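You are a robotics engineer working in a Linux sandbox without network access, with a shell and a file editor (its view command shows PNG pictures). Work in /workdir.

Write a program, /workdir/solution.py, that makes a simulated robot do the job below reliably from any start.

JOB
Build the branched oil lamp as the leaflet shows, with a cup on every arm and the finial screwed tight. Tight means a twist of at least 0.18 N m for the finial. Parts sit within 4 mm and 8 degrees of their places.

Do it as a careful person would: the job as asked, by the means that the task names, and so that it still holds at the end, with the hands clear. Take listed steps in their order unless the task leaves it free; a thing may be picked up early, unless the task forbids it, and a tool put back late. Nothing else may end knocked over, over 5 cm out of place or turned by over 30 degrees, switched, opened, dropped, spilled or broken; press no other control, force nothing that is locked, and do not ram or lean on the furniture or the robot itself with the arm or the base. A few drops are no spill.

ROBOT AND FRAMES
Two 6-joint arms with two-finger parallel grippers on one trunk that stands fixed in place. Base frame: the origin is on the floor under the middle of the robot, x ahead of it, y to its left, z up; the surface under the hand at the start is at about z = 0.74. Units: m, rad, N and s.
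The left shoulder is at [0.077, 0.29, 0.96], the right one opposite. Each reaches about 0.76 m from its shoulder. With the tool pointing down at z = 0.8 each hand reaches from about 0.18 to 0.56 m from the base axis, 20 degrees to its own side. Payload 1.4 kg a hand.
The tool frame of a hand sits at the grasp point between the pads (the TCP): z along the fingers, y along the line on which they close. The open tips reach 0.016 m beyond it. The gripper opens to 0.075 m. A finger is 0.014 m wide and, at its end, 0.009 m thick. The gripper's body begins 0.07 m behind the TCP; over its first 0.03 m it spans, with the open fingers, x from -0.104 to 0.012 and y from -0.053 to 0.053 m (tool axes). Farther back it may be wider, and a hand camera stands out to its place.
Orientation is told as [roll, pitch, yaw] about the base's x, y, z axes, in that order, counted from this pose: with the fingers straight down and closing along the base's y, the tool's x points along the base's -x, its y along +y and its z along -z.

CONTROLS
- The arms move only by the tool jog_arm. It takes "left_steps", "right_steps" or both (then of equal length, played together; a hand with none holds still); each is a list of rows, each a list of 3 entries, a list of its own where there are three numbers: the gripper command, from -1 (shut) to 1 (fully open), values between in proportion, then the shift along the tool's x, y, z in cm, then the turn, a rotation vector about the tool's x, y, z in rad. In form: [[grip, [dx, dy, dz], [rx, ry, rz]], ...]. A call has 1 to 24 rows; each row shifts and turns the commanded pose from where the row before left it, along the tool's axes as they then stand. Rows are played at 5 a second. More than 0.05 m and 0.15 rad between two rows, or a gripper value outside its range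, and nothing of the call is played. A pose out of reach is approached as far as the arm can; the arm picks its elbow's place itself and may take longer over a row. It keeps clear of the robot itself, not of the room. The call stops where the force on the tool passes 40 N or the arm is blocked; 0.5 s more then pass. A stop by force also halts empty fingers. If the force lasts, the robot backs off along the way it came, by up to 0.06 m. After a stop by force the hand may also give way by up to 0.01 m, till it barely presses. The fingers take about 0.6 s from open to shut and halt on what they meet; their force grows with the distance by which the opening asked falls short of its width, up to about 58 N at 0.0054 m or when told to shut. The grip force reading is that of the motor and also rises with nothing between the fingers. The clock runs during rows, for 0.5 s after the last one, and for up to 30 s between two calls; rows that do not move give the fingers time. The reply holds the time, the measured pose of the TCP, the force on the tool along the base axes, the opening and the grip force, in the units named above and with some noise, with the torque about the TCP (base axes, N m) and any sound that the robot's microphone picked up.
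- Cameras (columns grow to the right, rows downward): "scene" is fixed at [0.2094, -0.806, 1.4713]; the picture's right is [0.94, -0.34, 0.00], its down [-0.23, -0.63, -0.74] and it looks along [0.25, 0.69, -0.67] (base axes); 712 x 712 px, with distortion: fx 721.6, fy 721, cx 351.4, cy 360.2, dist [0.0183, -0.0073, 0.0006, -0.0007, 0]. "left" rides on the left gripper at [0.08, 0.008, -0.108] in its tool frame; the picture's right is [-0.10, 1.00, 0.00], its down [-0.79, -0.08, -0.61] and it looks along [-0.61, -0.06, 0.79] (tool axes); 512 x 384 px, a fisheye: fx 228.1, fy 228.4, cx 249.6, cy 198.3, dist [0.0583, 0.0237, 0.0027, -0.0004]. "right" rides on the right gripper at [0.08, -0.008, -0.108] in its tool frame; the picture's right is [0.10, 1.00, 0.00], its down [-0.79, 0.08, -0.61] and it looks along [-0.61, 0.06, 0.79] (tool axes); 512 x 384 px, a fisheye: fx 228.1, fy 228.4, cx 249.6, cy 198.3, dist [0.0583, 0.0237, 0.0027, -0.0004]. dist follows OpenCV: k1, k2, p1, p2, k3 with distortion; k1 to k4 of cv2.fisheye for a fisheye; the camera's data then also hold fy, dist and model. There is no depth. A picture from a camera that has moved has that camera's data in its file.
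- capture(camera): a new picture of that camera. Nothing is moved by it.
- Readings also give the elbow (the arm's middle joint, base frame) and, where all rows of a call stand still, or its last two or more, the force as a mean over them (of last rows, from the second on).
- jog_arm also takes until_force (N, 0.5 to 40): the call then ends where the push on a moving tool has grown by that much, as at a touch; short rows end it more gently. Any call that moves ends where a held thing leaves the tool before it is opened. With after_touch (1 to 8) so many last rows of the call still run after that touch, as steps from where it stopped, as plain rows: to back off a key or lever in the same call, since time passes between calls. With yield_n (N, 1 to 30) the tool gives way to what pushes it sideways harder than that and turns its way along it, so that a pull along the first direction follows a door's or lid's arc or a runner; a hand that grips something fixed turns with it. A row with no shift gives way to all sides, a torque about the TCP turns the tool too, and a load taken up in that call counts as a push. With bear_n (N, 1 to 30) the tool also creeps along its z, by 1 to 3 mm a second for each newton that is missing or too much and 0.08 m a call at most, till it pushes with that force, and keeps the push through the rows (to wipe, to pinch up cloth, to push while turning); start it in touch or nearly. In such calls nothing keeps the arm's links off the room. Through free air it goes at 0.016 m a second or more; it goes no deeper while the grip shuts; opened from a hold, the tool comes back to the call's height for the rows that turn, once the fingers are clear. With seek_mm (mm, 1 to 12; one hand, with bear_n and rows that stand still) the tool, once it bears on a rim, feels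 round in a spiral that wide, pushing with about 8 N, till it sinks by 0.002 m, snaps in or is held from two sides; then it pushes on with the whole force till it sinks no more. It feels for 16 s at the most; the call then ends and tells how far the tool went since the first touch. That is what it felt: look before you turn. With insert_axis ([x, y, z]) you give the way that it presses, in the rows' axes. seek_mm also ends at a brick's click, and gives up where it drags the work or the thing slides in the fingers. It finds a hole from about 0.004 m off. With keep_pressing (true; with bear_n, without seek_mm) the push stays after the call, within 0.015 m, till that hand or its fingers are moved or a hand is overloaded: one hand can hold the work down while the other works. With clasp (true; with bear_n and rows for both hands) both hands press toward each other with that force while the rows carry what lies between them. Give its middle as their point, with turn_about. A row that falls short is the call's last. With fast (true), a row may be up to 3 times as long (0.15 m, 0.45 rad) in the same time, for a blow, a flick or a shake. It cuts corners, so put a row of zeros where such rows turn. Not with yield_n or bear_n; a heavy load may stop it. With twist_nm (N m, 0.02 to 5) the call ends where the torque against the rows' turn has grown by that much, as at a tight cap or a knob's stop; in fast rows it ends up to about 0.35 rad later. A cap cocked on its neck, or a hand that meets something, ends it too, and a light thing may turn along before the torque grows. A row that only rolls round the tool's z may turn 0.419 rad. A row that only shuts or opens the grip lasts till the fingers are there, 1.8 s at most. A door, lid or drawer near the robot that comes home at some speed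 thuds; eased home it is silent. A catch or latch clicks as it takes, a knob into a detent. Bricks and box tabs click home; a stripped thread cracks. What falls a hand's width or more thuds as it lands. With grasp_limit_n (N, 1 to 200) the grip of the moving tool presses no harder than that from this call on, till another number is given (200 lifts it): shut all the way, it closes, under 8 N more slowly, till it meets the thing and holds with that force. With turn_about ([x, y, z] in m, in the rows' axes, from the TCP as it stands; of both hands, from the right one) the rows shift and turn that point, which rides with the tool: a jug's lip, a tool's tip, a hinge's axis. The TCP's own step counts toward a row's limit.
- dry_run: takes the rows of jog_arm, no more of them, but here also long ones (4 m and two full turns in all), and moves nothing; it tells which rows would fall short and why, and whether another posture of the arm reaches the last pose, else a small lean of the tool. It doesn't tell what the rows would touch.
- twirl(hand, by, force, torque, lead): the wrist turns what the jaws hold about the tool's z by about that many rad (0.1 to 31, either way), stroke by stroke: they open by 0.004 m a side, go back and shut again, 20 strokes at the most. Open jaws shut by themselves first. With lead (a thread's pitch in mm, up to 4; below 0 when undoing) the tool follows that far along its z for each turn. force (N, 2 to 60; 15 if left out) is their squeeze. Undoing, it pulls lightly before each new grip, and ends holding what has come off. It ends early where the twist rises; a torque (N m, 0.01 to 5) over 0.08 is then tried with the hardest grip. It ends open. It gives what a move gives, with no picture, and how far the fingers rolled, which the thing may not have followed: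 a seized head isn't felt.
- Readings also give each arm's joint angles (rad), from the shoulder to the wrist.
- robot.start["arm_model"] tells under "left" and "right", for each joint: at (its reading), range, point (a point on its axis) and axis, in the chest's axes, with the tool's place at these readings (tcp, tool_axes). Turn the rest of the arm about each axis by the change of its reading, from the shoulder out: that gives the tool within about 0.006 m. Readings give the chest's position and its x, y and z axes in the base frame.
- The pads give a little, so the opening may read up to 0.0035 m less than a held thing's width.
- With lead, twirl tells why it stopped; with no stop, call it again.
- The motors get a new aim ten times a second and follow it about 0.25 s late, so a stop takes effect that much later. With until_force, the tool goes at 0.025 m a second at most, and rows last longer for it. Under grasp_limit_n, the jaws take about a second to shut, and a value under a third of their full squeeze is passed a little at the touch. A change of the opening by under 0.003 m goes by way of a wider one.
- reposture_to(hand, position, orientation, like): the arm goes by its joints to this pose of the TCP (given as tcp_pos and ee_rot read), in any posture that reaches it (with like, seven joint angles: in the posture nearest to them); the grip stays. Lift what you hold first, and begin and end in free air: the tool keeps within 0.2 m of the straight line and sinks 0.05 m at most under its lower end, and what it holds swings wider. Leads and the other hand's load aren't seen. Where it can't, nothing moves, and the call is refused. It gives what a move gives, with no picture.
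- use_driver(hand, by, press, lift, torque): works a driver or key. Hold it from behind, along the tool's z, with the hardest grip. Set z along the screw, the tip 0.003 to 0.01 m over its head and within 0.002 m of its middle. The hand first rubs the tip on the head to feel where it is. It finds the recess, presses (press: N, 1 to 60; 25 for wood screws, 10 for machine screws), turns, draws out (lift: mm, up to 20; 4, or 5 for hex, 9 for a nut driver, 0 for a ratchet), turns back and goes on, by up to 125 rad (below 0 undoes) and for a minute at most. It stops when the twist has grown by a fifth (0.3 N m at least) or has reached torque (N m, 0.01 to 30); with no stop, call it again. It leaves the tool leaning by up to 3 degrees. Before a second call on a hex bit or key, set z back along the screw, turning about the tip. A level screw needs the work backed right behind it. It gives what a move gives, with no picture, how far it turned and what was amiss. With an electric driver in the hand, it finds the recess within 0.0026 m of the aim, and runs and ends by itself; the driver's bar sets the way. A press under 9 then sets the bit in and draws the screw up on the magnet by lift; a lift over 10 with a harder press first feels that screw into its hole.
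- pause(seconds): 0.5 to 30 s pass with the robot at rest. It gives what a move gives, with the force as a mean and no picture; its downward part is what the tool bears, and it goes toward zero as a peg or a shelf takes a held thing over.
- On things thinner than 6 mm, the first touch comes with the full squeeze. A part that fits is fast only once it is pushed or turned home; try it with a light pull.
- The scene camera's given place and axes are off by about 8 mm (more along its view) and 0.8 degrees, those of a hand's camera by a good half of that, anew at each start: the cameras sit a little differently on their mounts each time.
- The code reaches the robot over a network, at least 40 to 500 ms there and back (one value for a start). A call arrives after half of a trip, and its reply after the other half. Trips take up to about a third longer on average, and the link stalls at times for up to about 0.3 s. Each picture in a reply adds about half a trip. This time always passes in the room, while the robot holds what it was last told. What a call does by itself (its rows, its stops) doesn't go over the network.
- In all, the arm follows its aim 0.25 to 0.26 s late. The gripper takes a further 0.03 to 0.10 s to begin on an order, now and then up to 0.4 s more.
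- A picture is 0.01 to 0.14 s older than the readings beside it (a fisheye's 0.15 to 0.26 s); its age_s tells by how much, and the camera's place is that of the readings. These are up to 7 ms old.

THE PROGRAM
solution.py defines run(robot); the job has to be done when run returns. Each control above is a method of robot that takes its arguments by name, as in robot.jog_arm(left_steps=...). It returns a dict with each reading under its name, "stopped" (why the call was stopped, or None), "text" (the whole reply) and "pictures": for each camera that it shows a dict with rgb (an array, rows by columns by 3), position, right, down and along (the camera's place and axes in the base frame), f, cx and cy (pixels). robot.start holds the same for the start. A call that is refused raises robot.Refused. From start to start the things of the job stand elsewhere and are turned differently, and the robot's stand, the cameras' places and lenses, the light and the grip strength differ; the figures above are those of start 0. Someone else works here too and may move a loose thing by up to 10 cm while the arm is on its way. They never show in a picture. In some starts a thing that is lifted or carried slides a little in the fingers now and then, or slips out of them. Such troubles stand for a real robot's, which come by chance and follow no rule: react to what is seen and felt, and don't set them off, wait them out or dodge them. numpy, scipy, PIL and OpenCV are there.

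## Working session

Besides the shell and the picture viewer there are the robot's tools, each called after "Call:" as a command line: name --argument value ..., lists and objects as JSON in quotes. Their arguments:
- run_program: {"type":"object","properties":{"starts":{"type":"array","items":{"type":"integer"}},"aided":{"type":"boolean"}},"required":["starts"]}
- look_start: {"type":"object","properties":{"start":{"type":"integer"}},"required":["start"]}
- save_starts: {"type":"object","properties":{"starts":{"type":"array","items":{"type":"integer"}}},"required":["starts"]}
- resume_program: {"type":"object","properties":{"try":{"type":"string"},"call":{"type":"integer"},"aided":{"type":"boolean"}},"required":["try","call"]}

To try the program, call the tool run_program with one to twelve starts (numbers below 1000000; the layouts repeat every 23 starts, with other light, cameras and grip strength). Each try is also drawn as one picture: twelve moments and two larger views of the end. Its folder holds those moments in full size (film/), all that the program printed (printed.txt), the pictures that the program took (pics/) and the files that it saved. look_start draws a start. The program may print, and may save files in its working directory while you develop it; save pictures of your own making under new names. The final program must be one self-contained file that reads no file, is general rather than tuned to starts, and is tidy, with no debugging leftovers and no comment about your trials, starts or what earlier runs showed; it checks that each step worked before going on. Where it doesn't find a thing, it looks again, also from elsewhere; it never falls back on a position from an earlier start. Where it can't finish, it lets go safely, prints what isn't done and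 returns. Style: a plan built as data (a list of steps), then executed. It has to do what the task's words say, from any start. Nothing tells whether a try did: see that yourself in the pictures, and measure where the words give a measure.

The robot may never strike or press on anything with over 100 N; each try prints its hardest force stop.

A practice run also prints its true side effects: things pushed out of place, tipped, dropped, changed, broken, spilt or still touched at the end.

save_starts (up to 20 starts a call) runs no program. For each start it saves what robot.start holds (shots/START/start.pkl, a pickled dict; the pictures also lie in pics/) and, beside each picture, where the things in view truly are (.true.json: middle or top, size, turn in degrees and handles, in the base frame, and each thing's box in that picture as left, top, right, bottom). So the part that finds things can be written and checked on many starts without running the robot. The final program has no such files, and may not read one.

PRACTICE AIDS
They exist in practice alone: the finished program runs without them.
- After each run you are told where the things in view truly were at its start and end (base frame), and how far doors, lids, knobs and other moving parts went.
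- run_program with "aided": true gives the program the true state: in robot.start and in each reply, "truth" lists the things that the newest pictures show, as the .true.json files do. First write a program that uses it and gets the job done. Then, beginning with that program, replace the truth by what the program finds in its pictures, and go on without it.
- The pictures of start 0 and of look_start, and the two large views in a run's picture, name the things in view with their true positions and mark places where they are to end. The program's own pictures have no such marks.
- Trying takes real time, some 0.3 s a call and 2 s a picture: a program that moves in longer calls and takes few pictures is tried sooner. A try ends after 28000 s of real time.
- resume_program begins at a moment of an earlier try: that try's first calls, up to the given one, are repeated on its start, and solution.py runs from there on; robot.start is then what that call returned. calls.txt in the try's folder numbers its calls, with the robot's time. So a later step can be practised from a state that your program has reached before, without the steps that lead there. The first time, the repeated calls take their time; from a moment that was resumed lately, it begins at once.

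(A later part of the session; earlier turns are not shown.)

```bash
cd /workdir; cat src/skills.py; cat src/job.py
```

```text
# ---------------------------------------------------------------- taking and putting

FIRM, LIGHT = 30, 12                # grip forces


@contextmanager
def retreating(retreat):
    """Gets a hand out of a tight place before a trouble is passed on."""
    try:
        yield
    except Trouble:
        retreat()
        raise


def in_hand(hand, thing, place):
    """Makes a thing the hand's own. Between the pads it may slide and swing; it rolls only in a loose hold."""
    degrees = (1, 4, 1) if hand.hold.firm else (8, 6, 8) if thing.kind in HUBS else (2, 5, 2)
    thing.put(hand, place, spread((2, 0.7, 2), degrees, inv(hand.tool) @ place))


def reach_for(bench, hand, thing, grasp):
    """Brings the open fingers round a thing, by what the hand's camera shows."""
    hand.grip(grasp.opening)
    bench.go(hand, drawn_back(thing.place @ grasp.start, STANDOFF))
    with retreating(lambda: hand.glide(drawn_back(thing.place @ grasp.start, STANDOFF))):
        for back in (0.02, 0.0):
            view = bench.eyes.look(hand)
            gone = [] if thing.host else list(bench.gone(view))
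            if thing not in gone and not bench.confirm(thing, [view] + [hand.other.view] * bool(thing.host)):
                gone.append(thing)
            if gone:
                for lost in gone:
                    if not lost.host:
                        bench.lose(lost)
                raise Trouble(f'the {gone[0].kind} is not where it was')
            if thing is bench.lamp:
                bench.refit(thing.family[:2], [view], True)
            hand.settle(drawn_back(thing.place @ grasp.start, back), 0.002 if back else 0.0012)


def take_hold(hand, thing, grasp, force=FIRM):
    place = thing.place @ grasp.start @ inv(grasp.tools)
    place = moved(place, -apply(inv(hand.tool) @ place, grasp.pinch)[1] * hand.tool[:3, 1])
    hand.grip(0.0, grasp_limit_n=force)
    log('  width %.1f of %.1f' % (hand.width * 1e3, grasp.width * 1e3))
    if not -0.005 < hand.width - grasp.width < 0.003:
        hand.grip(grasp.opening)
        hand.glide(drawn_back(hand.tool, STANDOFF))
        raise Trouble(f'the fingers did not close on the {thing.kind} as they should')
    hand.hold = grasp
    in_hand(hand, thing, place)


def see_hold(bench, hand, others=()):
    """Finds how a part sits in the fingers; tells whether the pictures show it there."""
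    thing = hand.load
    if hand.width < 0.003:
        raise Slip(thing)
    hand.sure = bench.confirm(thing, [bench.eyes.look(hand), *others])
    return hand.sure


def check_hold(bench, hand, others=()):
    if not see_hold(bench, hand, others):
        raise Trouble(f'the {hand.load.kind} does not sit in the fingers as it should')


def pick(bench, hand, thing, grasp):
    reach_for(bench, hand, thing, grasp)
    take_hold(hand, thing, grasp)
    hand.glide(moved(hand.tool, 0.04 * EZ))
    check_hold(bench, hand)


def let_go(hand, host, place, doubt):
    """Eases a part's weight on to what is under it, opens the fingers and draws them back."""
    hand.contact = hand.weight * EZ
    hand.glide(hand.tool)
    hand.contact = np.zeros(3)
    hand.grip(hand.hold.width + SLACK)
    hand.load.put(host, place, doubt)
    hand.glide(drawn_back(hand.tool, 0.045))


def put_down(bench, hand, place, lean):
    """Sets a part down on the table, and finds where it has come to rest."""
    thing = hand.load
    bench.go(hand, moved(place, 0.03 * EZ) @ hand.grasp)
    if see_hold(bench, hand):
        hand.settle(moved(place, 0.006 * EZ) @ hand.grasp, 0.002)
    hand.glide(moved(place, -0.002 * EZ) @ hand.grasp, 0.004)
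    if lean:
        touch = thing.shape.skin[(thing.shape.skin @ place[2, :3]).argmin()]
        place = place @ shift(*touch) @ pose(spin(0, np.sign(place[2, 1]) * lean)) @ shift(*-touch)
        place[2, 3] = TABLE - (thing.shape.skin @ place[2, :3]).min()
    let_go(hand, None, place, STANDING if place[2, 2] > 0.999 else spread(3, 4))
    if not hand.sure or not bench.confirm(thing, [bench.eyes.look(hand)]):
        bench.lose(thing)
        bench.find_missing()


def slide(bench, hand, grasp, goal):
    """Slides the lamp over the table by its rod, taking a part of its weight. The pads turn the rod square to them."""
    def standing():
        place = foot.place
        return pose(swing(place[:3, 2], EZ) @ place[:3, :3], np.r_[apply(place, grasp.pinch)[:2], TABLE])

    foot = bench.lamp
    reach_for(bench, hand, foot, grasp)
    take_hold(hand, foot, grasp, 200)
    for _ in range(3):
        start = standing()
        way = (goal - start)[:3, 3]
        hand.contact = (hand.weight - 11) * (EZ - 0.5 * way / max(np.linalg.norm(way), 0.01))
        hand.follow([between(start, goal, s) @ hand.grasp for s in np.linspace(0, 1, 3 + pieces(np.linalg.norm(way), 0.01))])
        log('  slid', untwist(inv(goal @ hand.grasp) @ hand.tool) * U, hand.force, hand.width)
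        if gap(standing(), goal)[0] < 0.01:
            break
    bench.squared = hand.width < 0.0088
    let_go(hand, None, standing() @ pose(spin(2, 0.8 * (hand.width > 0.01))), spread((2, 2, 0.2), (0.1, 0.1, 0.7)))
    bench.align_lamp()


def hand_over(bench, giver, take, place):
    taker, thing = giver.other, giver.load
    bench.go(giver, place @ giver.grasp)
    check_hold(bench, giver)
    reach_for(bench, taker, thing, take)
    take_hold(taker, thing, take)
    giver.grip(giver.hold.width + SLACK)
    giver.glide(drawn_back(giver.tool, 0.05))
    check_hold(bench, taker, [bench.eyes.look(giver)])
    bench.park(giver)


# ---------------------------------------------------------------- mounting

SEATED = spread((0.6, 0.6, 1.5), (2, 2, 4))
PITCH, TIGHT = 1.25, 0.3            # the finial's thread (mm) and the twist that it gets (N m)


GAP = 0.003                         # how far above its host a part is lined up
TAPS = 0.0005 * np.sqrt(np.arange(10))[:, None] * spin(2, 2.4 * np.arange(10))[:, :, 0]       # where to try, round the aim


def watch_seat(bench, way, view):
    """A low picture of a seat by the free hand, across the line of sight of another picture, and out of the way."""
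    other = unit((view.at[:3, 3] - way.mouth) * (1, 1, 0))
    return bench.watch(way.hand.other, way.mouth, lambda toward: -2.5 * (toward @ other) ** 2 - 4 * (toward[:, 2] - 0.3) ** 2,
                       0.12, 0.035, Obstacles((way.path(), 0.004)))


def line_up(bench, way, watchers):
    """Brings a held part just over its seat, by pictures that show both; gives the hands that now watch the seat."""
    hand, host, thing = way.hand, way.hosts, way.hand.load
    views = [bench.eyes.glance(each) for each in [hand] + watchers]
    views += watch_seat(bench, way, views[-1])
    things = [thing, host] + [host.host] * (host.kind in HUBS)
    for doubtful in (thing, host, None):
        seen = bench.refit(things, views, True, way.mouth)
        if min(borne_out(seen[thing]), borne_out(seen[host])) > 0.45:
            break
        if doubtful and borne_out(seen[doubtful]) <= 0.45:
            bench.confirm(doubtful, views)
    log('  off', untwist(inv(host.place @ way.seats) @ thing.place) * U - [0, 0, lead(way.kind) * 1000, 0, 0, 0])
    if borne_out(seen[thing]) < 0.35:
        hand.sure = False
        raise Trouble(f'the {thing.kind} does not sit in the fingers as it should')
    if borne_out(seen[host]) < 0.25:
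        bench.lose(bench.lamp)
        raise Trouble(f'the {host.kind} is not where it was')
    hand.settle(way.aim(lead(way.kind) + GAP), 0.001)
    return [hand.other] * (len(views) > 1)


def enter(way):
    """Taps a part on its host, here and there about its aim, till it goes in; tells whether it did."""
    top = lead(way.kind)
    for aside in TAPS:
        way.hand.follow([moved(way.aim(top + height), aside) for height in (GAP, GAP, 0, -0.003, -0.006)])
        log('  tap', aside[:2] * 1e3, (way.hand.tool - way.aim(top))[:3, 3] * 1e3)
        if way.height < top - 0.003:
            return True
    return False


def sink(way, height):
    """Lowers a part to a height over its seat, stretch by stretch, wiggling it where it sticks; tells whether it got there."""
    for _ in range(12):
        goal = max(height, way.height - 0.02)
        way.hand.glide(way.aim(goal), 0.005, shake=goal == height)
        if way.height > goal + 0.007:
            turns = [pose(spin(2, yaw)) for yaw in (0.1, 0.2, 0.1, 0, -0.1, -0.2, -0.1, 0)]
            way.hand.follow([way.aim(goal + 0.005, turn) for turn in turns], True)
            log('  wiggled', (way.height - goal) * 1e3)
        if goal == height or way.height > goal + 0.012:
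            break
    return way.height < height + 0.007


def lift_off(way, height):
    """Lifts a part off its seat, stretch by stretch; tells whether it came."""
    for _ in range(12):
        way.hand.glide(way.aim(min(way.height + 0.025, height)), 0.006)
        if way.height > height - 0.004:
            return True
    return False


def plug(bench, way, watchers):
    """Pushes an arm's peg down its socket, or a cup down its pin; tells whether the pictures show it there."""
    sink(way, -0.003)
    bench.refit([way.hand.load, way.hosts], [bench.eyes.glance(each) for each in [way.hand] + watchers], True, way.mouth)
    log('  plugged', untwist(inv(way.hosts.place @ way.seats) @ way.hand.load.place) * U)
    return way.height < 0.003


def thread(bench, way, watchers):
    """Lowers a part down the rod; tells whether it went."""
    hand, thing = way.hand, way.hand.load
    if way.pivot:
        if not sink(way, way.turning):
            return False
        place, grasp = thing.place, hand.hold.as_held(hand)
        hand.grip(0.0, grasp_limit_n=LIGHT)
        hand.follow([place @ grasp.pivoted(s * way.pivot).tools for s in np.linspace(0, 1, 12)])
        hand.grip(0.0, grasp_limit_n=FIRM)
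        in_hand(hand, thing, place)
        bench.confirm(thing, [bench.eyes.glance(hand)])
    return sink(way, way.drop - 0.001) or bool(way.pivot)


def screw(bench, way, watchers):
    """Sets the finial on the thread and turns it till it is tight."""
    hand = way.hand
    for _ in range(4):
        hand.call('twirl', hand=hand.side, by=31, force=20, torque=TIGHT, lead=PITCH)
        hand.command = hand.reading
        log('  twirl', hand.reply['stopped'], said(hand.reply), hand.tool[:3, 3] - way.aim(0)[:3, 3])
        if hand.reply['stopped']:
            return True
    return True


def sits(bench, thing, views):
    """Whether the pictures show a part on its seat."""
    if not views or not bench.confirm(thing, views):
        return False
    off = inv(thing.seat) @ thing.at
    log('  sits', untwist(off) * U)
    return np.linalg.norm(off[:3, 3]) < 0.003 and off[2, 2] > np.cos(np.radians(7))


def check_seat(bench, thing, views):
    """Makes sure that a part is on its seat, with a closer look if these pictures leave a doubt."""
    if not sits(bench, thing, views):
        thing.at = thing.seat
        if not sits(bench, thing, bench.look_round(thing.middle, (-0.8, 0.0, 0.8), 0.5, 0.12, 0.04)):
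            host = thing.host
            bench.lose(thing)
            raise Trouble(f'the {thing.kind} does not sit on the {host.kind}')


def insert(bench, way):
    """Gets a held part from over its seat on to it, in several tries; gives the hands that watch."""
    finish, watchers = screw if way.kind == 'finial' else thread if way.kind in HEIGHTS else plug, line_up(bench, way, [])
    for _ in range(4):
        watchers = line_up(bench, way, watchers)
        if enter(way) and finish(bench, way, watchers):
            return watchers
        if not lift_off(way, lead(way.kind) + GAP):
            return watchers
    raise Trouble(f'the {way.kind} does not go on the {way.hosts.kind}')


def seat(bench, way):
    """Mounts the part that a hand holds, lets it go, and checks that it sits right."""
    hand, host, thing, above = way.hand, way.hosts, way.hand.load, lead(way.kind) + hover(way.kind)
    bench.go(hand, way.aim(above))
    check_hold(bench, hand)
    with retreating(lambda: lift_off(way, above) if hand.width > hand.hold.width - 0.005 else None):
        watchers = insert(bench, way)
    log('  end', untwist(inv(host.place @ way.seats) @ thing.place) * U)
    thing.seat = way.seats
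    let_go(hand, host, host.place @ thing.seat, SEATED)
    check_seat(bench, thing, [bench.eyes.glance(each) for each in [hand] + watchers])


# ---------------------------------------------------------------- the steps of the job

def cheapest(plans):
    return min(plans, key=lambda plan: plan[0], default=None)


def stage(bench, thing, zones=(), grace=0.0):
    """Puts a part in a free and handy place, outside the lamp's room and these zones; tells whether there was a way."""
    zones = lamp_zones(bench) + list(zones)
    if thing.host is None:
        best = cheapest((cost, hand, grasp) for hand in bench.hands
                        for cost, grasp, _, _ in plan_stagings(bench, hand, thing, zones, grace))
        if not best:
            return False
        pick(bench, best[1], thing, best[2])
    best = cheapest(plan_stagings(bench, thing.host, thing, zones))
    if not best:
        raise Trouble(f'there is no room to put the {thing.kind} down')
    put_down(bench, thing.host, *best[2:])
    return True


def clear_one(bench, zones, but=None):
    """Takes one part out of some zones, the deepest that can be taken; tells whether there was one."""
    depths = {thing: leeway(zones, skin_of([thing.solid])).min() for thing in bench.loose() if thing is not but}
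    return any(stage(bench, thing, zones) for thing in sorted(depths, key=depths.get) if depths[thing] < 0)


def find_parts(bench):
    """Finds all parts. One that does not sit surely in the fingers is put down, to be found anew."""
    if bench.eyes.map is None:
        bench.survey()
    bench.find_missing()
    if bench.missing()['foot']:
        raise Trouble('the foot is not to be seen')
    for thing in bench.held():
        if not thing.host.sure:
            stage(bench, thing)


def place_foot(bench):
    """Clears the workplace and the way there, and slides the foot to it."""
    for _ in range(3):
        if bench.squared and np.linalg.norm(bench.lamp.at[:3, 3] - workplace(bench)) < 0.025:
            return
        for thing in bench.held():
            stage(bench, thing)
        for _ in range(16):
            if not clear_one(bench, lamp_zones(bench)):
                break
        best = cheapest((cost, hand, grasp, end) for hand in bench.hands for cost, grasp, end in plan_slides(bench, hand))
        if best:
            slide(bench, *best[1:])
    if not bench.mounted('cross hub'):
        raise Trouble('the foot has not come to its place')


def advance(bench, thing):
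    """Takes a part one move further on a way to its seat, by one hand or by both; tells whether there was such a way."""
    hands = [thing.host] if thing.host else sorted(bench.hands, key=lambda hand: np.linalg.norm(shoulder(hand.side) - thing.middle))
    direct = cheapest(plan for hand in hands for plan in plan_direct(bench, hand, thing))
    if direct:
        if thing.host:
            seat(bench, direct[1])
        else:
            pick(bench, direct[1].hand, thing, direct[1].grasps)
        return True
    for giver in hands * bool(thing.kind in HUBS or thing.place[2, 2] < 0.9 or thing.host):
        passing = plan_pass(bench, giver, thing)
        if passing:
            if thing.host:
                hand_over(bench, giver, *passing[1:])
            else:
                pick(bench, giver, thing, passing[0])
            return True
    return False


def make_way(bench, things):
    """Moves something so that one of these parts may get to its seat; tells whether anything could be moved."""
    if bench.held():
        return stage(bench, bench.held()[0])
    return (clear_one(bench, lamp_zones(bench))
            or any(stage(bench, thing, grace=grace) for grace in (0.0, 0.002) for thing in things)
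            or any(clear_one(bench, [approach_zone(thing)], thing) for thing in things))


def mount(bench, kind, count):
    """Brings the number of parts of a kind on the lamp up to this count."""
    for _ in range(10):
        if len(bench.mounted(kind)) >= count:
            return
        things = bench.held() or sorted(bench.loose(kind), key=lambda thing: np.linalg.norm(thing.middle - bench.lamp.middle))
        if not any(advance(bench, thing) for thing in things if thing.kind == kind) and not make_way(bench, things):
            raise Trouble(f'no {kind} can be taken')
    raise Trouble(f'the {kind} does not get to its seat')


def inspect(bench):
    """Makes sure that all cups are still on their arms, and takes the hands away."""
    views = bench.look_round(apply(bench.lamp.at, 0.16 * EZ), (-0.9, 0.0, 0.9), 0.6, 0.22, 0.12)
    for cup in bench.mounted('cup'):
        check_seat(bench, cup, views)
    for hand in bench.hands:
        bench.park(hand)


LEAFLET = [('dish', 1), ('short baluster', 1), ('cross hub', 1), ('long arm', 4), ('cup', 4), ('tall baluster', 1),
           ('straight hub', 1), ('short arm', 2), ('cup', 2), ('bowl', 1), ('finial', 1)]
ORDER = [kind for kind, count in LEAFLET for _ in range(count)]
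PLAN = ([('find the parts', find_parts, ()), ('place the foot', place_foot, ())]
        + [(f'mount {kind} {ORDER[:k + 1].count(kind)} of {COUNTS[kind]}', mount, (kind, ORDER[:k + 1].count(kind)))
           for k, kind in enumerate(ORDER)]
        + [('inspect the lamp', inspect, ())])
SETBACKS = 6                        # how often one step may go wrong


def leave(bench):
    """Puts down what the hands hold, and takes them away."""
    for hand in bench.hands:
        try:
            if hand.load:
                stage(bench, hand.load)
            bench.park(hand)
        except (Trouble, hand.robot.Refused) as trouble:
            print(f'leaving: {trouble}')


def carry_out(bench, plan):
    """Carries out the steps in order. After a setback it begins again: a step that is already done costs nothing."""
    setbacks, done = [0] * len(plan), 0
    while done < len(plan):
        name, step, arguments = plan[done]
        try:
            step(bench, *arguments)
            done += 1
        except (Trouble, bench.eyes.robot.Refused) as trouble:
            print(f'{name}: {trouble}')
            if isinstance(trouble, Slip):
                bench.lose(trouble.thing)
            setbacks[done] += 1
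            if setbacks[done] == SETBACKS:
                leave(bench)
                return [name for name, _, _ in plan[done:]]
            if setbacks[done] % 2 == 0:
                for hand in bench.hands:
                    hand.sure = False
            done = 0
    return []


def run(robot):
    undone = carry_out(Bench(robot), PLAN)
    print('Not done: ' + ', '.join(undone) if undone else 'The lamp is built.')
```

```bash
cd /workdir; cat src/hand.py src/bench.py src/parts.py
```

```text
# ---------------------------------------------------------------- moving a hand

class Trouble(Exception):
    """A step did not work out."""


class Slip(Trouble):
    """A part has slipped out of the fingers."""

    def __init__(self, thing):
        super().__init__(f'the {thing.kind} slipped out of the fingers')
        self.thing = thing


class Hand:
    """One arm with its gripper and camera: its readings, its command, and its ways of moving."""
    OPEN = 0.075
    LEVER = np.array([0.4, 0.45, 0.35, 0.28, 0.2, 0.12])      # how far the hand moves for a turn of each joint
    FRICTION = np.radians([0.14, 0.45, -0.35, 0.32, 0.14, -0.17])     # how far each joint may stick off its aim
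    STIFFNESS = np.array([80, 80, 80, 10, 10, 10])                    # N m per rad
    SHAKE = np.r_[np.linspace(2, 0.4, 14) * (-1) ** np.arange(14), 0]     # a dying shake brings the joints to their aims

    def __init__(self, robot, side):
        self.robot, self.side, self.linkage = robot, side, Linkage(side)
        self.offset, self.opening, self.guests, self.hold, self.other = np.eye(4), self.OPEN, [], None, None
        self.lens, self.view, self.rng = Lens(robot.start['pictures'][side]), None, np.random.default_rng(0)
        self.sure, self.reply, self.contact = True, robot.start, np.zeros(3)
        self.note(robot.start)
        self.command = self.reading

    def note(self, reply):
        turn = Rotation.from_euler('xyz', reply[self.side + '_ee_rot']).as_matrix()
        self.reading = pose(turn @ DOWN, reply[self.side + '_tcp_pos'])
        self.q, self.width = inverse(self.side, self.reading)[0], reply[self.side + '_width']
        self.force = np.array(reply.get(self.side + '_mean force', reply[self.side + '_contact_force']), float)

    def call(self, control, **arguments):
        self.reply = getattr(self.robot, control)(**arguments)
        self.note(self.reply)
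        self.other.note(self.reply)

    @property
    def tool(self):
        """Where the tool truly is."""
        return self.offset @ self.linkage.tool(self.q)

    def joints(self, tool):
        return self.linkage.joints(inv(self.offset) @ tool)

    def rough_joints(self, tool):
        """Joint angles without the small bends, and their room: quick for many poses."""
        q, room = inverse(self.side, inv(self.linkage.base(self.linkage.numbers)) @ tool)
        q = q - self.linkage.numbers[:6]
        return q, np.minimum(room, np.minimum(q - Q_LOW, Q_HIGH - q).min(-1))

    def solids(self, q=None, width=None, seen=False):
        """The solids of the gripper, and then those of the limbs."""
        frames = [self.offset @ f for f in self.linkage.frames(self.q if q is None else q)]
        return (gripper(self.side, frames[5], self.width if width is None else width, seen)
                + [(shape, frames[k]) for k, shape in LIMBS])

    @property
    def place(self):
        """Where the camera truly is."""
        return self.tool @ self.linkage.mount

    @property
    def chain(self):
        return [(self.view, False)]

    def trust(self, view):
        """Corrects the hand's place by that of its newest picture."""
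        self.offset = view.at @ inv(self.linkage.tool(view.q) @ self.linkage.mount)

    @property
    def load(self):
        return self.guests[0] if self.guests else None

    @property
    def weight(self):
        return sum(WEIGHTS[thing.kind] for load in self.guests for thing in load.family)

    @property
    def grasp(self):
        """The tool's pose on what it holds."""
        return inv(self.linkage.mount @ self.load.at)

    def bulk(self, q=None, width=None):
        """The solids of the arm and of what it holds."""
        solids, back = self.solids(q, width), inv(self.tool)
        return solids + [(thing.shape, solids[0][1] @ back @ thing.place) for load in self.guests for thing in load.family]

    def room(self, obstacles, q, enough=Obstacles.AMPLE, least=-0.004):
        return obstacles.room(self.bulk(q), enough, least)

    def play(self, aims, rest=0, **options):
        """Plays commanded poses as rows; tells why they were cut short, if they were."""
        aims = list(aims) + [aims[-1] if len(aims) else self.command] * rest
        grip = float(np.clip(2 * self.opening / self.OPEN - 1, -1, 1))
        for first in range(0, len(aims), 24):
            batch = [self.command] + aims[first:first + 24]
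            moves = [untwist(inv(a) @ b) for a, b in zip(batch, batch[1:])]
            rows = [[grip, (100 * m[:3]).tolist(), m[3:].tolist()] for m in moves]
            self.call('jog_arm', **{self.side + '_steps': rows}, **options)
            stop = self.reply['stopped'] or ('out of reach' in self.reply['text'] and 'out of reach')
            self.command = self.reading if stop else batch[-1]
            if stop and self.load and 'left the tool' in stop:
                raise Slip(self.load)
            if stop:
                return stop
        return None

    def braced(self, q):
        """What to ask of the soft joints, so that they come to these angles under the load and the contact that is meant."""
        rates = (forward(self.side, q + 1e-6 * np.eye(6)) - forward(self.side, q))[:, :3, 3] / 1e-6
        q = q - rates @ (self.contact - self.weight * EZ) / self.STIFFNESS
        return np.clip(q, Q_LOW + (0.01, 0.01, 0.35, 0.01, 0.01, 0.01), Q_HIGH - 0.01)

    def trim(self, share=1.0):
        """Takes what the hand, at rest in free air, lies off its command as an offset to make up for from now on."""
        self.command = between(self.command, forward(self.side, self.braced(self.q)), share)

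    def aims(self, corners):
        """Commanded poses along straight lines between joint angles, in steps that a row allows."""
        aims, last, corners = [], self.command, [self.braced(q) for q in corners]
        for a, b in zip([inverse(self.side, self.command)[0]] + list(corners), corners):
            n = 1
            while True:
                leg = forward(self.side, a + np.linspace(0, 1, n + 1)[1:, None] * (b - a))
                worst = max(max(d / 0.04, t / 0.14) for d, t in map(gap, [last] + list(leg), leg))
                if worst <= 1:
                    break
                n = max(n + 1, int(n * worst))
            aims, last = aims + list(leg), leg[-1]
        return aims

    def route(self, goal, obstacles, margin=0.012):
        """Joint angles, one after the other, that lead freely to the goal; None if there are none."""
        rng, ends = self.rng, np.array([self.q, goal])
        tools, slack = forward(self.side, ends), np.minimum(self.room(obstacles, ends) - 0.002, margin)
        away = [moved(T, d) for T in tools for d in (0.05 * EZ, 0.12 * EZ, 0.2 * EZ, -0.07 * T[:3, 2])]
        lifted, reach = inverse(self.side, np.array(away))
        drawn = ends[rng.integers(0, 2, 90)] + rng.normal(0, 0.3, (90, 6)) * (1, 0.6, 0.6, 1, 1, 1) - (0, 0.2, 0.2, 0, 0, 0)
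        nodes = np.clip(np.vstack([lifted[reach > -0.4], drawn]), Q_LOW + 0.15, Q_HIGH - 0.15)
        nodes[:, 2] = np.maximum(nodes[:, 2], 0.6)
        nodes = np.vstack([ends, nodes])
        cost = np.linalg.norm((nodes[:, None] - nodes) * self.LEVER, axis=-1) + 0.03
        checked = set()
        for attempt in range(150):
            if attempt == 1:
                cramped = 2 + np.nonzero(self.room(obstacles, nodes[2:], margin) < margin)[0]
                cost[cramped], cost[:, cramped] = 0, 0
            before, path = dijkstra(cost, indices=0, return_predecessors=True)[1], [1]
            while path[0] > 0:
                path.insert(0, before[path[0]])
            if path[0] < 0:
                return None
            for a, b in zip(path, path[1:]):
                if (a, b) not in checked:
                    s = steps(cost[a, b], 0.012)
                    q = nodes[a] + s[:, None] * (nodes[b] - nodes[a])
                    need = (slack + 0.2 * np.linalg.norm((q[:, None] - ends) * self.LEVER, axis=-1) - 0.003).min(1)
                    if (self.room(obstacles, q, margin) < np.minimum(need, margin)).any():
                        cost[a, b] = cost[b, a] = 0
                        break
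                    checked.add((a, b))
            else:
                return nodes[path[1:]]
        return None

    def follow(self, tools, shake=False, **options):
        """Leads the tool along true poses, making up for the joints' friction."""
        path, room = self.joints(np.array(tools))
        if room.min() < -0.25:
            return 'out of reach'
        corners, way = [], np.zeros(6)
        for last, q in zip([self.q] + list(path), path):
            way = np.clip(way + (q - last) / 0.002, -1, 1)
            corners.append(q + np.abs(self.FRICTION) * way)
        if shake:
            corners[-1:] = path[-1] + np.outer(self.SHAKE, self.FRICTION)
        return self.play(self.aims(corners), 1, **options)

    def glide(self, tool, pace=0.015, **options):
        """Moves the tool straight to a true pose."""
        start = self.tool
        distance, angle = gap(start, tool)
        n = max(pieces(distance, pace), pieces(angle, 0.1))
        return self.follow([between(start, tool, s) for s in np.arange(1, n + 1) / n], **options)

    def settle(self, tool, within=0.0012, tries=3):
        """Glides through free air to a pose, and corrects till the readings agree."""
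        for _ in range(tries):
            stop = self.glide(tool, shake=True)
            distance, angle = gap(self.tool, tool)
            if stop or distance > 0.007:
                raise Trouble(f'the {self.side} hand was held up')
            self.trim(0.6 if distance < 0.002 else 1)
            if distance < within and angle < 10 * within:
                break

    def travel(self, goal, obstacles):
        """Goes through free air to these joint angles; tells whether it got there."""
        self.offset = np.eye(4)
        for _ in range(3):
            route = self.route(goal, obstacles)
            if route is None:
                return False
            corners = [q for q in route for _ in range(2)] + list(goal + np.outer(self.SHAKE, self.FRICTION))
            if not self.play(self.aims(corners), 1):
                self.trim()
                return True
        return False

    def grip(self, opening, **options):
        self.opening = min(opening, self.OPEN)
        return self.play([], 2, **options)


# ---------------------------------------------------------------- what is known of the table

UNSEEN = np.vstack([box((250, 650), (-300, 200), (950, 958), 0.02).skin, box((200, 700), 1600, (810, 815), 0.03).skin,
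                    box((0, 400), 1600, (0, 5), 0.03).placed(pose(spin(1, -1.08), (0.64, 0, 0.76))).skin])
ASTRAY = turned([(0, 0), (110, 0), (110, 225), (0, 225)], 0.015).skin       # where a lamp that was moved may have its rod
SPOTS = np.array([(x, y, TABLE) for x in (0.36, 0.6) for y in (-0.45, -0.15, 0.15, 0.45)])


class Bench:
    """The hands, the things on the table, and what stands in the way."""
    LOW, HIGH = np.array([0.12, -0.8, TABLE - 0.0325]), np.array([0.8, 0.8, TABLE + 0.07])

    def __init__(self, robot):
        self.hands = [Hand(robot, side) for side in SIDES]
        self.hands[0].other, self.hands[1].other = self.hands[::-1]
        self.eyes, self.things, self.rng = Eyes(robot, self.hands), [], np.random.default_rng(0)
        self.fixed, self.lamp, self.squared, self.last_seen = Obstacles((UNSEEN, 0)), None, False, []

    def loose(self, kind=None):
        """The parts that are not on the lamp."""
        return [thing for thing in self.things if thing not in self.lamp.family and kind in (None, thing.kind)]

    def mounted(self, kind):
        return [thing for thing in self.lamp.family if thing.kind == kind]

    def held(self):
        return [hand.load for hand in self.hands if hand.load]

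    def missing(self):
        return {kind: count - sum(thing.kind == kind for thing in self.things) for kind, count in COUNTS.items()}

    def solids(self, without=()):
        return [thing.solid for thing in self.things if thing not in without]

    def obstacles(self, without=()):
        obstacles = self.fixed + Obstacles((skin_of(self.solids(without)), 0), (TRUNK, 0.015))
        if self.lamp and self.lamp not in self.things:
            obstacles += Obstacles((skin_of([thing.solid for thing in self.lamp.family]), 0), (apply(self.lamp.at, ASTRAY), 0))
        return obstacles

    def around(self, hand):
        """All that a hand has to keep clear of."""
        return self.obstacles(hand.guests) + Obstacles((skin_of(hand.other.solids()), 0.015))

    def go(self, hand, tool):
        """Brings a hand to a pose through free air; the other hand makes way if it has to."""
        q = hand.linkage.joints(tool)[0]
        crowded = Obstacles((skin_of(hand.other.solids()), 0), table=False).room(hand.solids(q[None]))[0] < 0.025
        if crowded and not hand.other.load or not hand.travel(q, self.around(hand)):
            self.park(hand.other)
            if not hand.travel(q, self.around(hand)):
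                raise Trouble(f'the {hand.side} hand finds no way')

    def park(self, hand):
        if np.abs(hand.q - PARKED).max() > 0.1:
            hand.travel(PARKED, self.around(hand))

    def watch(self, hand, target, liking, distance=0.13, radius=0.03, avoid=Obstacles()):
        """A picture of a point from a direction that is liked; none if the hand finds no place for it."""
        obstacles = self.around(hand) + avoid
        blockers = [(shape, at) for shape, at in self.solids() + hand.other.solids(seen=True) + self.clutter.rack
                    if shape.depth(apply(inv(at), target)) > 0.012]
        for q, _ in zip(self.eyes.viewpoint(hand, target, obstacles, blockers, distance, liking, radius), range(3)):
            if hand.travel(q, obstacles):
                return [self.eyes.look(hand)]
        return []

    def look_round(self, target, bearings, rise, distance, radius):
        """Pictures of a point by the nearer hand, from several bearings about its own."""
        hand = min(self.hands, key=lambda hand: np.linalg.norm(shoulder(hand.side) - target))
        toward, views = unit((shoulder(hand.side) - target) * (1, 1, 0)), []
        self.park(hand.other)
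        for bearing in bearings:
            liked = unit(spin(2, bearing) @ toward + rise * EZ)
            views += self.watch(hand, target, lambda directions: 6 * directions @ liked, distance, radius)
        return views

    def survey(self):
        """Looks all over the table, and finds the parts."""
        views = []
        for hand in self.hands:
            self.park(hand.other)
            views += [self.eyes.capture(hand) for q in SURVEY if hand.travel(q, self.around(hand))]
        self.park(self.hands[-1])
        views = self.eyes.chart(views)
        self.clutter = Clutter(views)
        self.search(views, self.LOW, self.HIGH)

    def search(self, views, low, high):
        """Finds missing parts in a box of space."""
        for thing in Search(views, self.solids(), self.clutter).run(low, high, self.missing()):
            self.clutter.erase(*thing.solid)
            if thing.kind == 'foot':
                if self.lamp is None:
                    self.lamp = thing
                    Thing('rod', thing.at).put(thing, thing.at, spread(0.2, 0.1))
                self.lamp.at = pose(self.lamp.at[:3, :3], np.r_[thing.at[:2, 3], TABLE])
                self.things, self.squared = self.things + self.lamp.family, bool(self.mounted('cross hub'))
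                self.align_lamp()
            else:
                self.things.append(thing)
        self.clutter.update()
        self.fixed = Obstacles((self.clutter.points, 0.001))

    def find_missing(self):
        """Looks for missing parts where they were last seen, and then all over the table."""
        near = self.last_seen or [SPOTS.mean(0)]
        for spot in self.last_seen + sorted(SPOTS, key=lambda spot: np.linalg.norm(spot - near, axis=1).min()):
            if any(self.missing().values()):
                views = self.look_round(spot, (-1.3, -0.5, 0.0, 0.5, 1.3), 1.2, 0.22, 0.1)
                reach = np.array([0.19, 0.19, 1.0])
                self.search(views, np.maximum(spot - reach, self.LOW), np.minimum(spot + reach, self.HIGH))
                if self.lamp in self.things and np.linalg.norm(self.lamp.at[:3, 3] - spot) < 0.15:
                    self.search(views, self.lamp.at[:3, 3] - (0.15, 0.15, 0), self.lamp.at[:3, 3] + (0.15, 0.15, 0.28))
        self.last_seen = []

    def lose(self, thing):
        """Gives up the belief of where a thing is. The lamp keeps its parts, to be found again as a whole."""
        self.last_seen.append(np.r_[thing.middle[:2], TABLE])
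        self.things = [other for other in self.things if other not in thing.family]
        thing.put(None, thing.place, thing.doubt)

    def align_lamp(self):
        """Looks at the lamp from two sides to learn just where it stands, and how its hubs are turned."""
        foot, family, tries = self.lamp, self.lamp.family, []
        views = self.look_round(apply(foot.at, 0.11 * EZ), (-0.7, 0.7), 0.7, 0.19, 0.1)
        start = [thing.at for thing in family]
        for yaw in np.radians(np.arange(0, 360, 10) if self.mounted('cross hub') else [0]):
            foot.at = start[0] @ pose(spin(2, yaw))
            seen = self.refit(family[:2] + [thing for thing in family if 'hub' in thing.kind or thing.kind in HUBS], views, True)
            tries.append((borne_out(sum(seen.values(), [])), [thing.at for thing in family]))
            for thing, at in zip(family, start):
                thing.at = at
        for thing, at in zip(family, max(tries, key=lambda entry: entry[0])[1]):
            thing.at = at

    def refit(self, things, views, sweep=False, focus=None):
        """Fits things to new pictures, most of all about a point of focus; gives each thing's sightings."""
        seen = {}
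        for thing in things:
            for link, _ in thing.chain:
                link.information = getattr(link, 'doubt', link.information)
            others, near = self.solids([thing]), None if focus is None else apply(inv(thing.place), focus)
            seen[thing] = [Sighting(view, thing.shape, [(view, True)] + thing.chain,
                                    in_the_way(others, view, thing.middle, thing.shape.radius), thing.kind != 'rod', near)
                           for view in views]
        fit(sum(seen.values(), []), SWEPT if sweep else SWEPT[2:], sweep)
        for hand in self.hands:
            if hand.view in views and np.abs(hand.view.q - hand.q).max() < 0.01:
                hand.trust(hand.view)
        return seen

    def confirm(self, thing, views):
        """Fits a thing to new pictures, from more first guesses if it seems to have shifted; tells whether it is there."""
        start, tries = thing.at, []
        doubt = np.linalg.cholesky(np.linalg.inv(thing.doubt))
        for attempt in range(36):
            thing.at = start @ twist(doubt @ self.rng.normal(0, 1.8 if attempt > 1 else 0, 6))
            sightings = sightings_of(thing, views, self.solids([thing]), fixed=True)
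            thing.information = thing.doubt
            fit(sightings, SWEPT if attempt % 2 else WIDE, attempt % 2)
            tries.append((borne_out(sightings) + 0.1 * (attempt == 0), thing.at, [s.chain[0][0].at for s in sightings]))
            if max(entry[0] for entry in tries) > (0.75 if attempt < 10 else 0.5):
                break
        share, thing.at, cameras = max(tries, key=lambda entry: entry[0])
        before = [view.at for view in views]
        if share > 0.2:
            for view, at in zip(views, cameras):
                if view is not thing.chain[0][0]:
                    view.at = at
            sightings = self.refit([thing], views)[thing]
            if borne_out(sightings) > 0.4 or likeness(sightings) > 0.35:
                return True
        thing.at = start
        for view, at in zip(views, before):
            view.at = at
        return False

    def gone(self, view):
        """The things on the table that a picture should show, and does not."""
        brass, eye = widened(view.evidence, 2), view.at[:3, 3]
        screens = self.clutter.rack + [self.clutter.top] + [thing.solid for thing in self.things if thing.kind == 'rod']
        for thing in self.things:
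            if thing.host is None and np.linalg.norm(thing.middle - eye) < 0.35:
                points = apply(thing.place, thing.shape.probes[0])
                shown = view.sample(view.clear, points) > 0.9
                for shape, at in screens:
                    shown &= ~shape.hides(apply(inv(at), points), apply(inv(at), eye))
                if shown.sum() > 40 and view.sample(brass, points[shown]).mean() < -0.3:
                    yield thing


# ---------------------------------------------------------------- the parts (mm; each stands on its origin)

SOCKET = 21.0


def arm_bends(reach):
    return np.array([(0, 6.7), (0.326 * reach, 17.3), (0.62 * reach, 7), (reach - 5.5, 7), (reach - 1.6, 8.6),
                     (reach, 12.5), (reach, 21.5)])


def lamp_arm(reach):
    """An arm; its origin is where the block sits on the hub, and x points to the cup."""
    bends, shape = arm_bends(reach), box(7, 7, (-15.7, 0)) + box(11.2, 11.2, (0, 15.1))
    for a, b in zip(bends, bends[1:]):
        shape += tube(a, b, 3.45)
    seat = turned([(0, 21), (5, 21), (9.4, 22.7), (9.4, 24.5), (2.8, 24.5), (2.8, 32), (0, 32)])
    return (shape + seat.placed(shift(x=reach / 1000))).tidied()


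def hub(lobes):
    turns = [pose(spin(2, 2 * np.pi * k / lobes)) for k in range(lobes)]
    lobe = [(26.2, -11.1), (28.2, -10.3), (29.1, -8.2), (29.1, 8.2), (28.2, 10.3), (26.2, 11.1), (11.1, 11.1)]
    corners = np.vstack([lobe[:7 if lobes == 4 else 6] @ T[:2, :2].T for T in turns])
    body = sum((box(58, 22, (0, 18)).placed(T) for T in turns[:lobes // 2]), Shape()).tidied()
    holes = sum((square_hole(SOCKET, 7.7, 18).placed(T) for T in turns), square_hole(0, 8.9, 18))
    return Shape(body.solids, body.skin, prism_edges(corners, 0, 17.7)) + holes


def rod(side=8.0, taper=195.6, neck=201.8, top=217.6):
    square = np.array([(-1, -1), (1, -1), (1, 1), (-1, 1)]) / 2
    cone = np.vstack([np.c_[square * side, [taper] * 4], np.c_[square * 5.8, [neck] * 4]]) / 1000
    thread = turned([(0, neck), (3.7, neck), (3.7, top - 1.2), (2.7, top), (0, top)])
    return (box(side, side, (23, taper)) + convex(cone) + thread).tidied()


SHAPES = {
    'foot': turned([(0, 0), (73, 0), (73, 7.5), (45, 15), (14, 24), (0, 24)], 0.006),
    'rod': rod(),
    'dish': turned([(0, 0), (47, 0), (58, 6.5), (61.5, 11), (60, 11), (47, 3), (12, 3), (12, 22), (6, 22), (6, 18)], 0.005),
    'short baluster': turned([(0, 0), (12, 0), (12.4, 3.3), (16.7, 9), (17.9, 15), (17, 20), (11.9, 27), (12.3, 30),
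                              (6.1, 30), (6.1, 26)]),
    'tall baluster': turned([(0, 0), (12.4, 0), (12.4, 2.7), (9.4, 9), (9.2, 17.5), (13.2, 26), (13.4, 33.3), (9.4, 41.8),
                             (9.2, 51.3), (12.2, 56.4), (12.5, 60), (6.1, 60), (6.1, 56)]),
    'cross hub': hub(4),
    'straight hub': hub(2),
    'long arm': lamp_arm(85),
    'short arm': lamp_arm(48.6),
    'cup': turned([(0, 0), (9.5, 0), (9.2, 1.8), (7.2, 4.5), (7.6, 8.9), (15.4, 12.3), (19.4, 18.2), (20.5, 26.5),
                   (19.6, 27.8), (18, 22), (8, 13), (0, 12)]),
    'bowl': turned([(0, 0), (12.3, 0), (12.3, 2.3), (9.3, 8), (9.7, 15.7), (22.1, 23), (25.8, 28.1), (26.6, 36.8),
                    (25.4, 36.8), (20, 26), (9.5, 24), (9.5, 36.6), (6.2, 36.6), (6.2, 33)]),
    'finial': turned([(0, 0), (13.4, 0), (13.8, 11.8), (8.7, 16.4), (8.3, 18.1), (11.1, 24.2), (7.6, 33.4), (1.3, 45), (0, 45)]),
}
WEIGHTS = {'foot': 18, 'rod': 1, 'dish': 3, 'short baluster': 1.6, 'tall baluster': 1.4, 'cross hub': 2.6, 'straight hub': 1.6,
           'long arm': 0.65, 'short arm': 0.5, 'cup': 0.65, 'bowl': 1.3, 'finial': 1.2}                      # N
COUNTS = {kind: {'long arm': 4, 'short arm': 2, 'cup': 6}.get(kind, 1) for kind in SHAPES if kind != 'rod'}
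```

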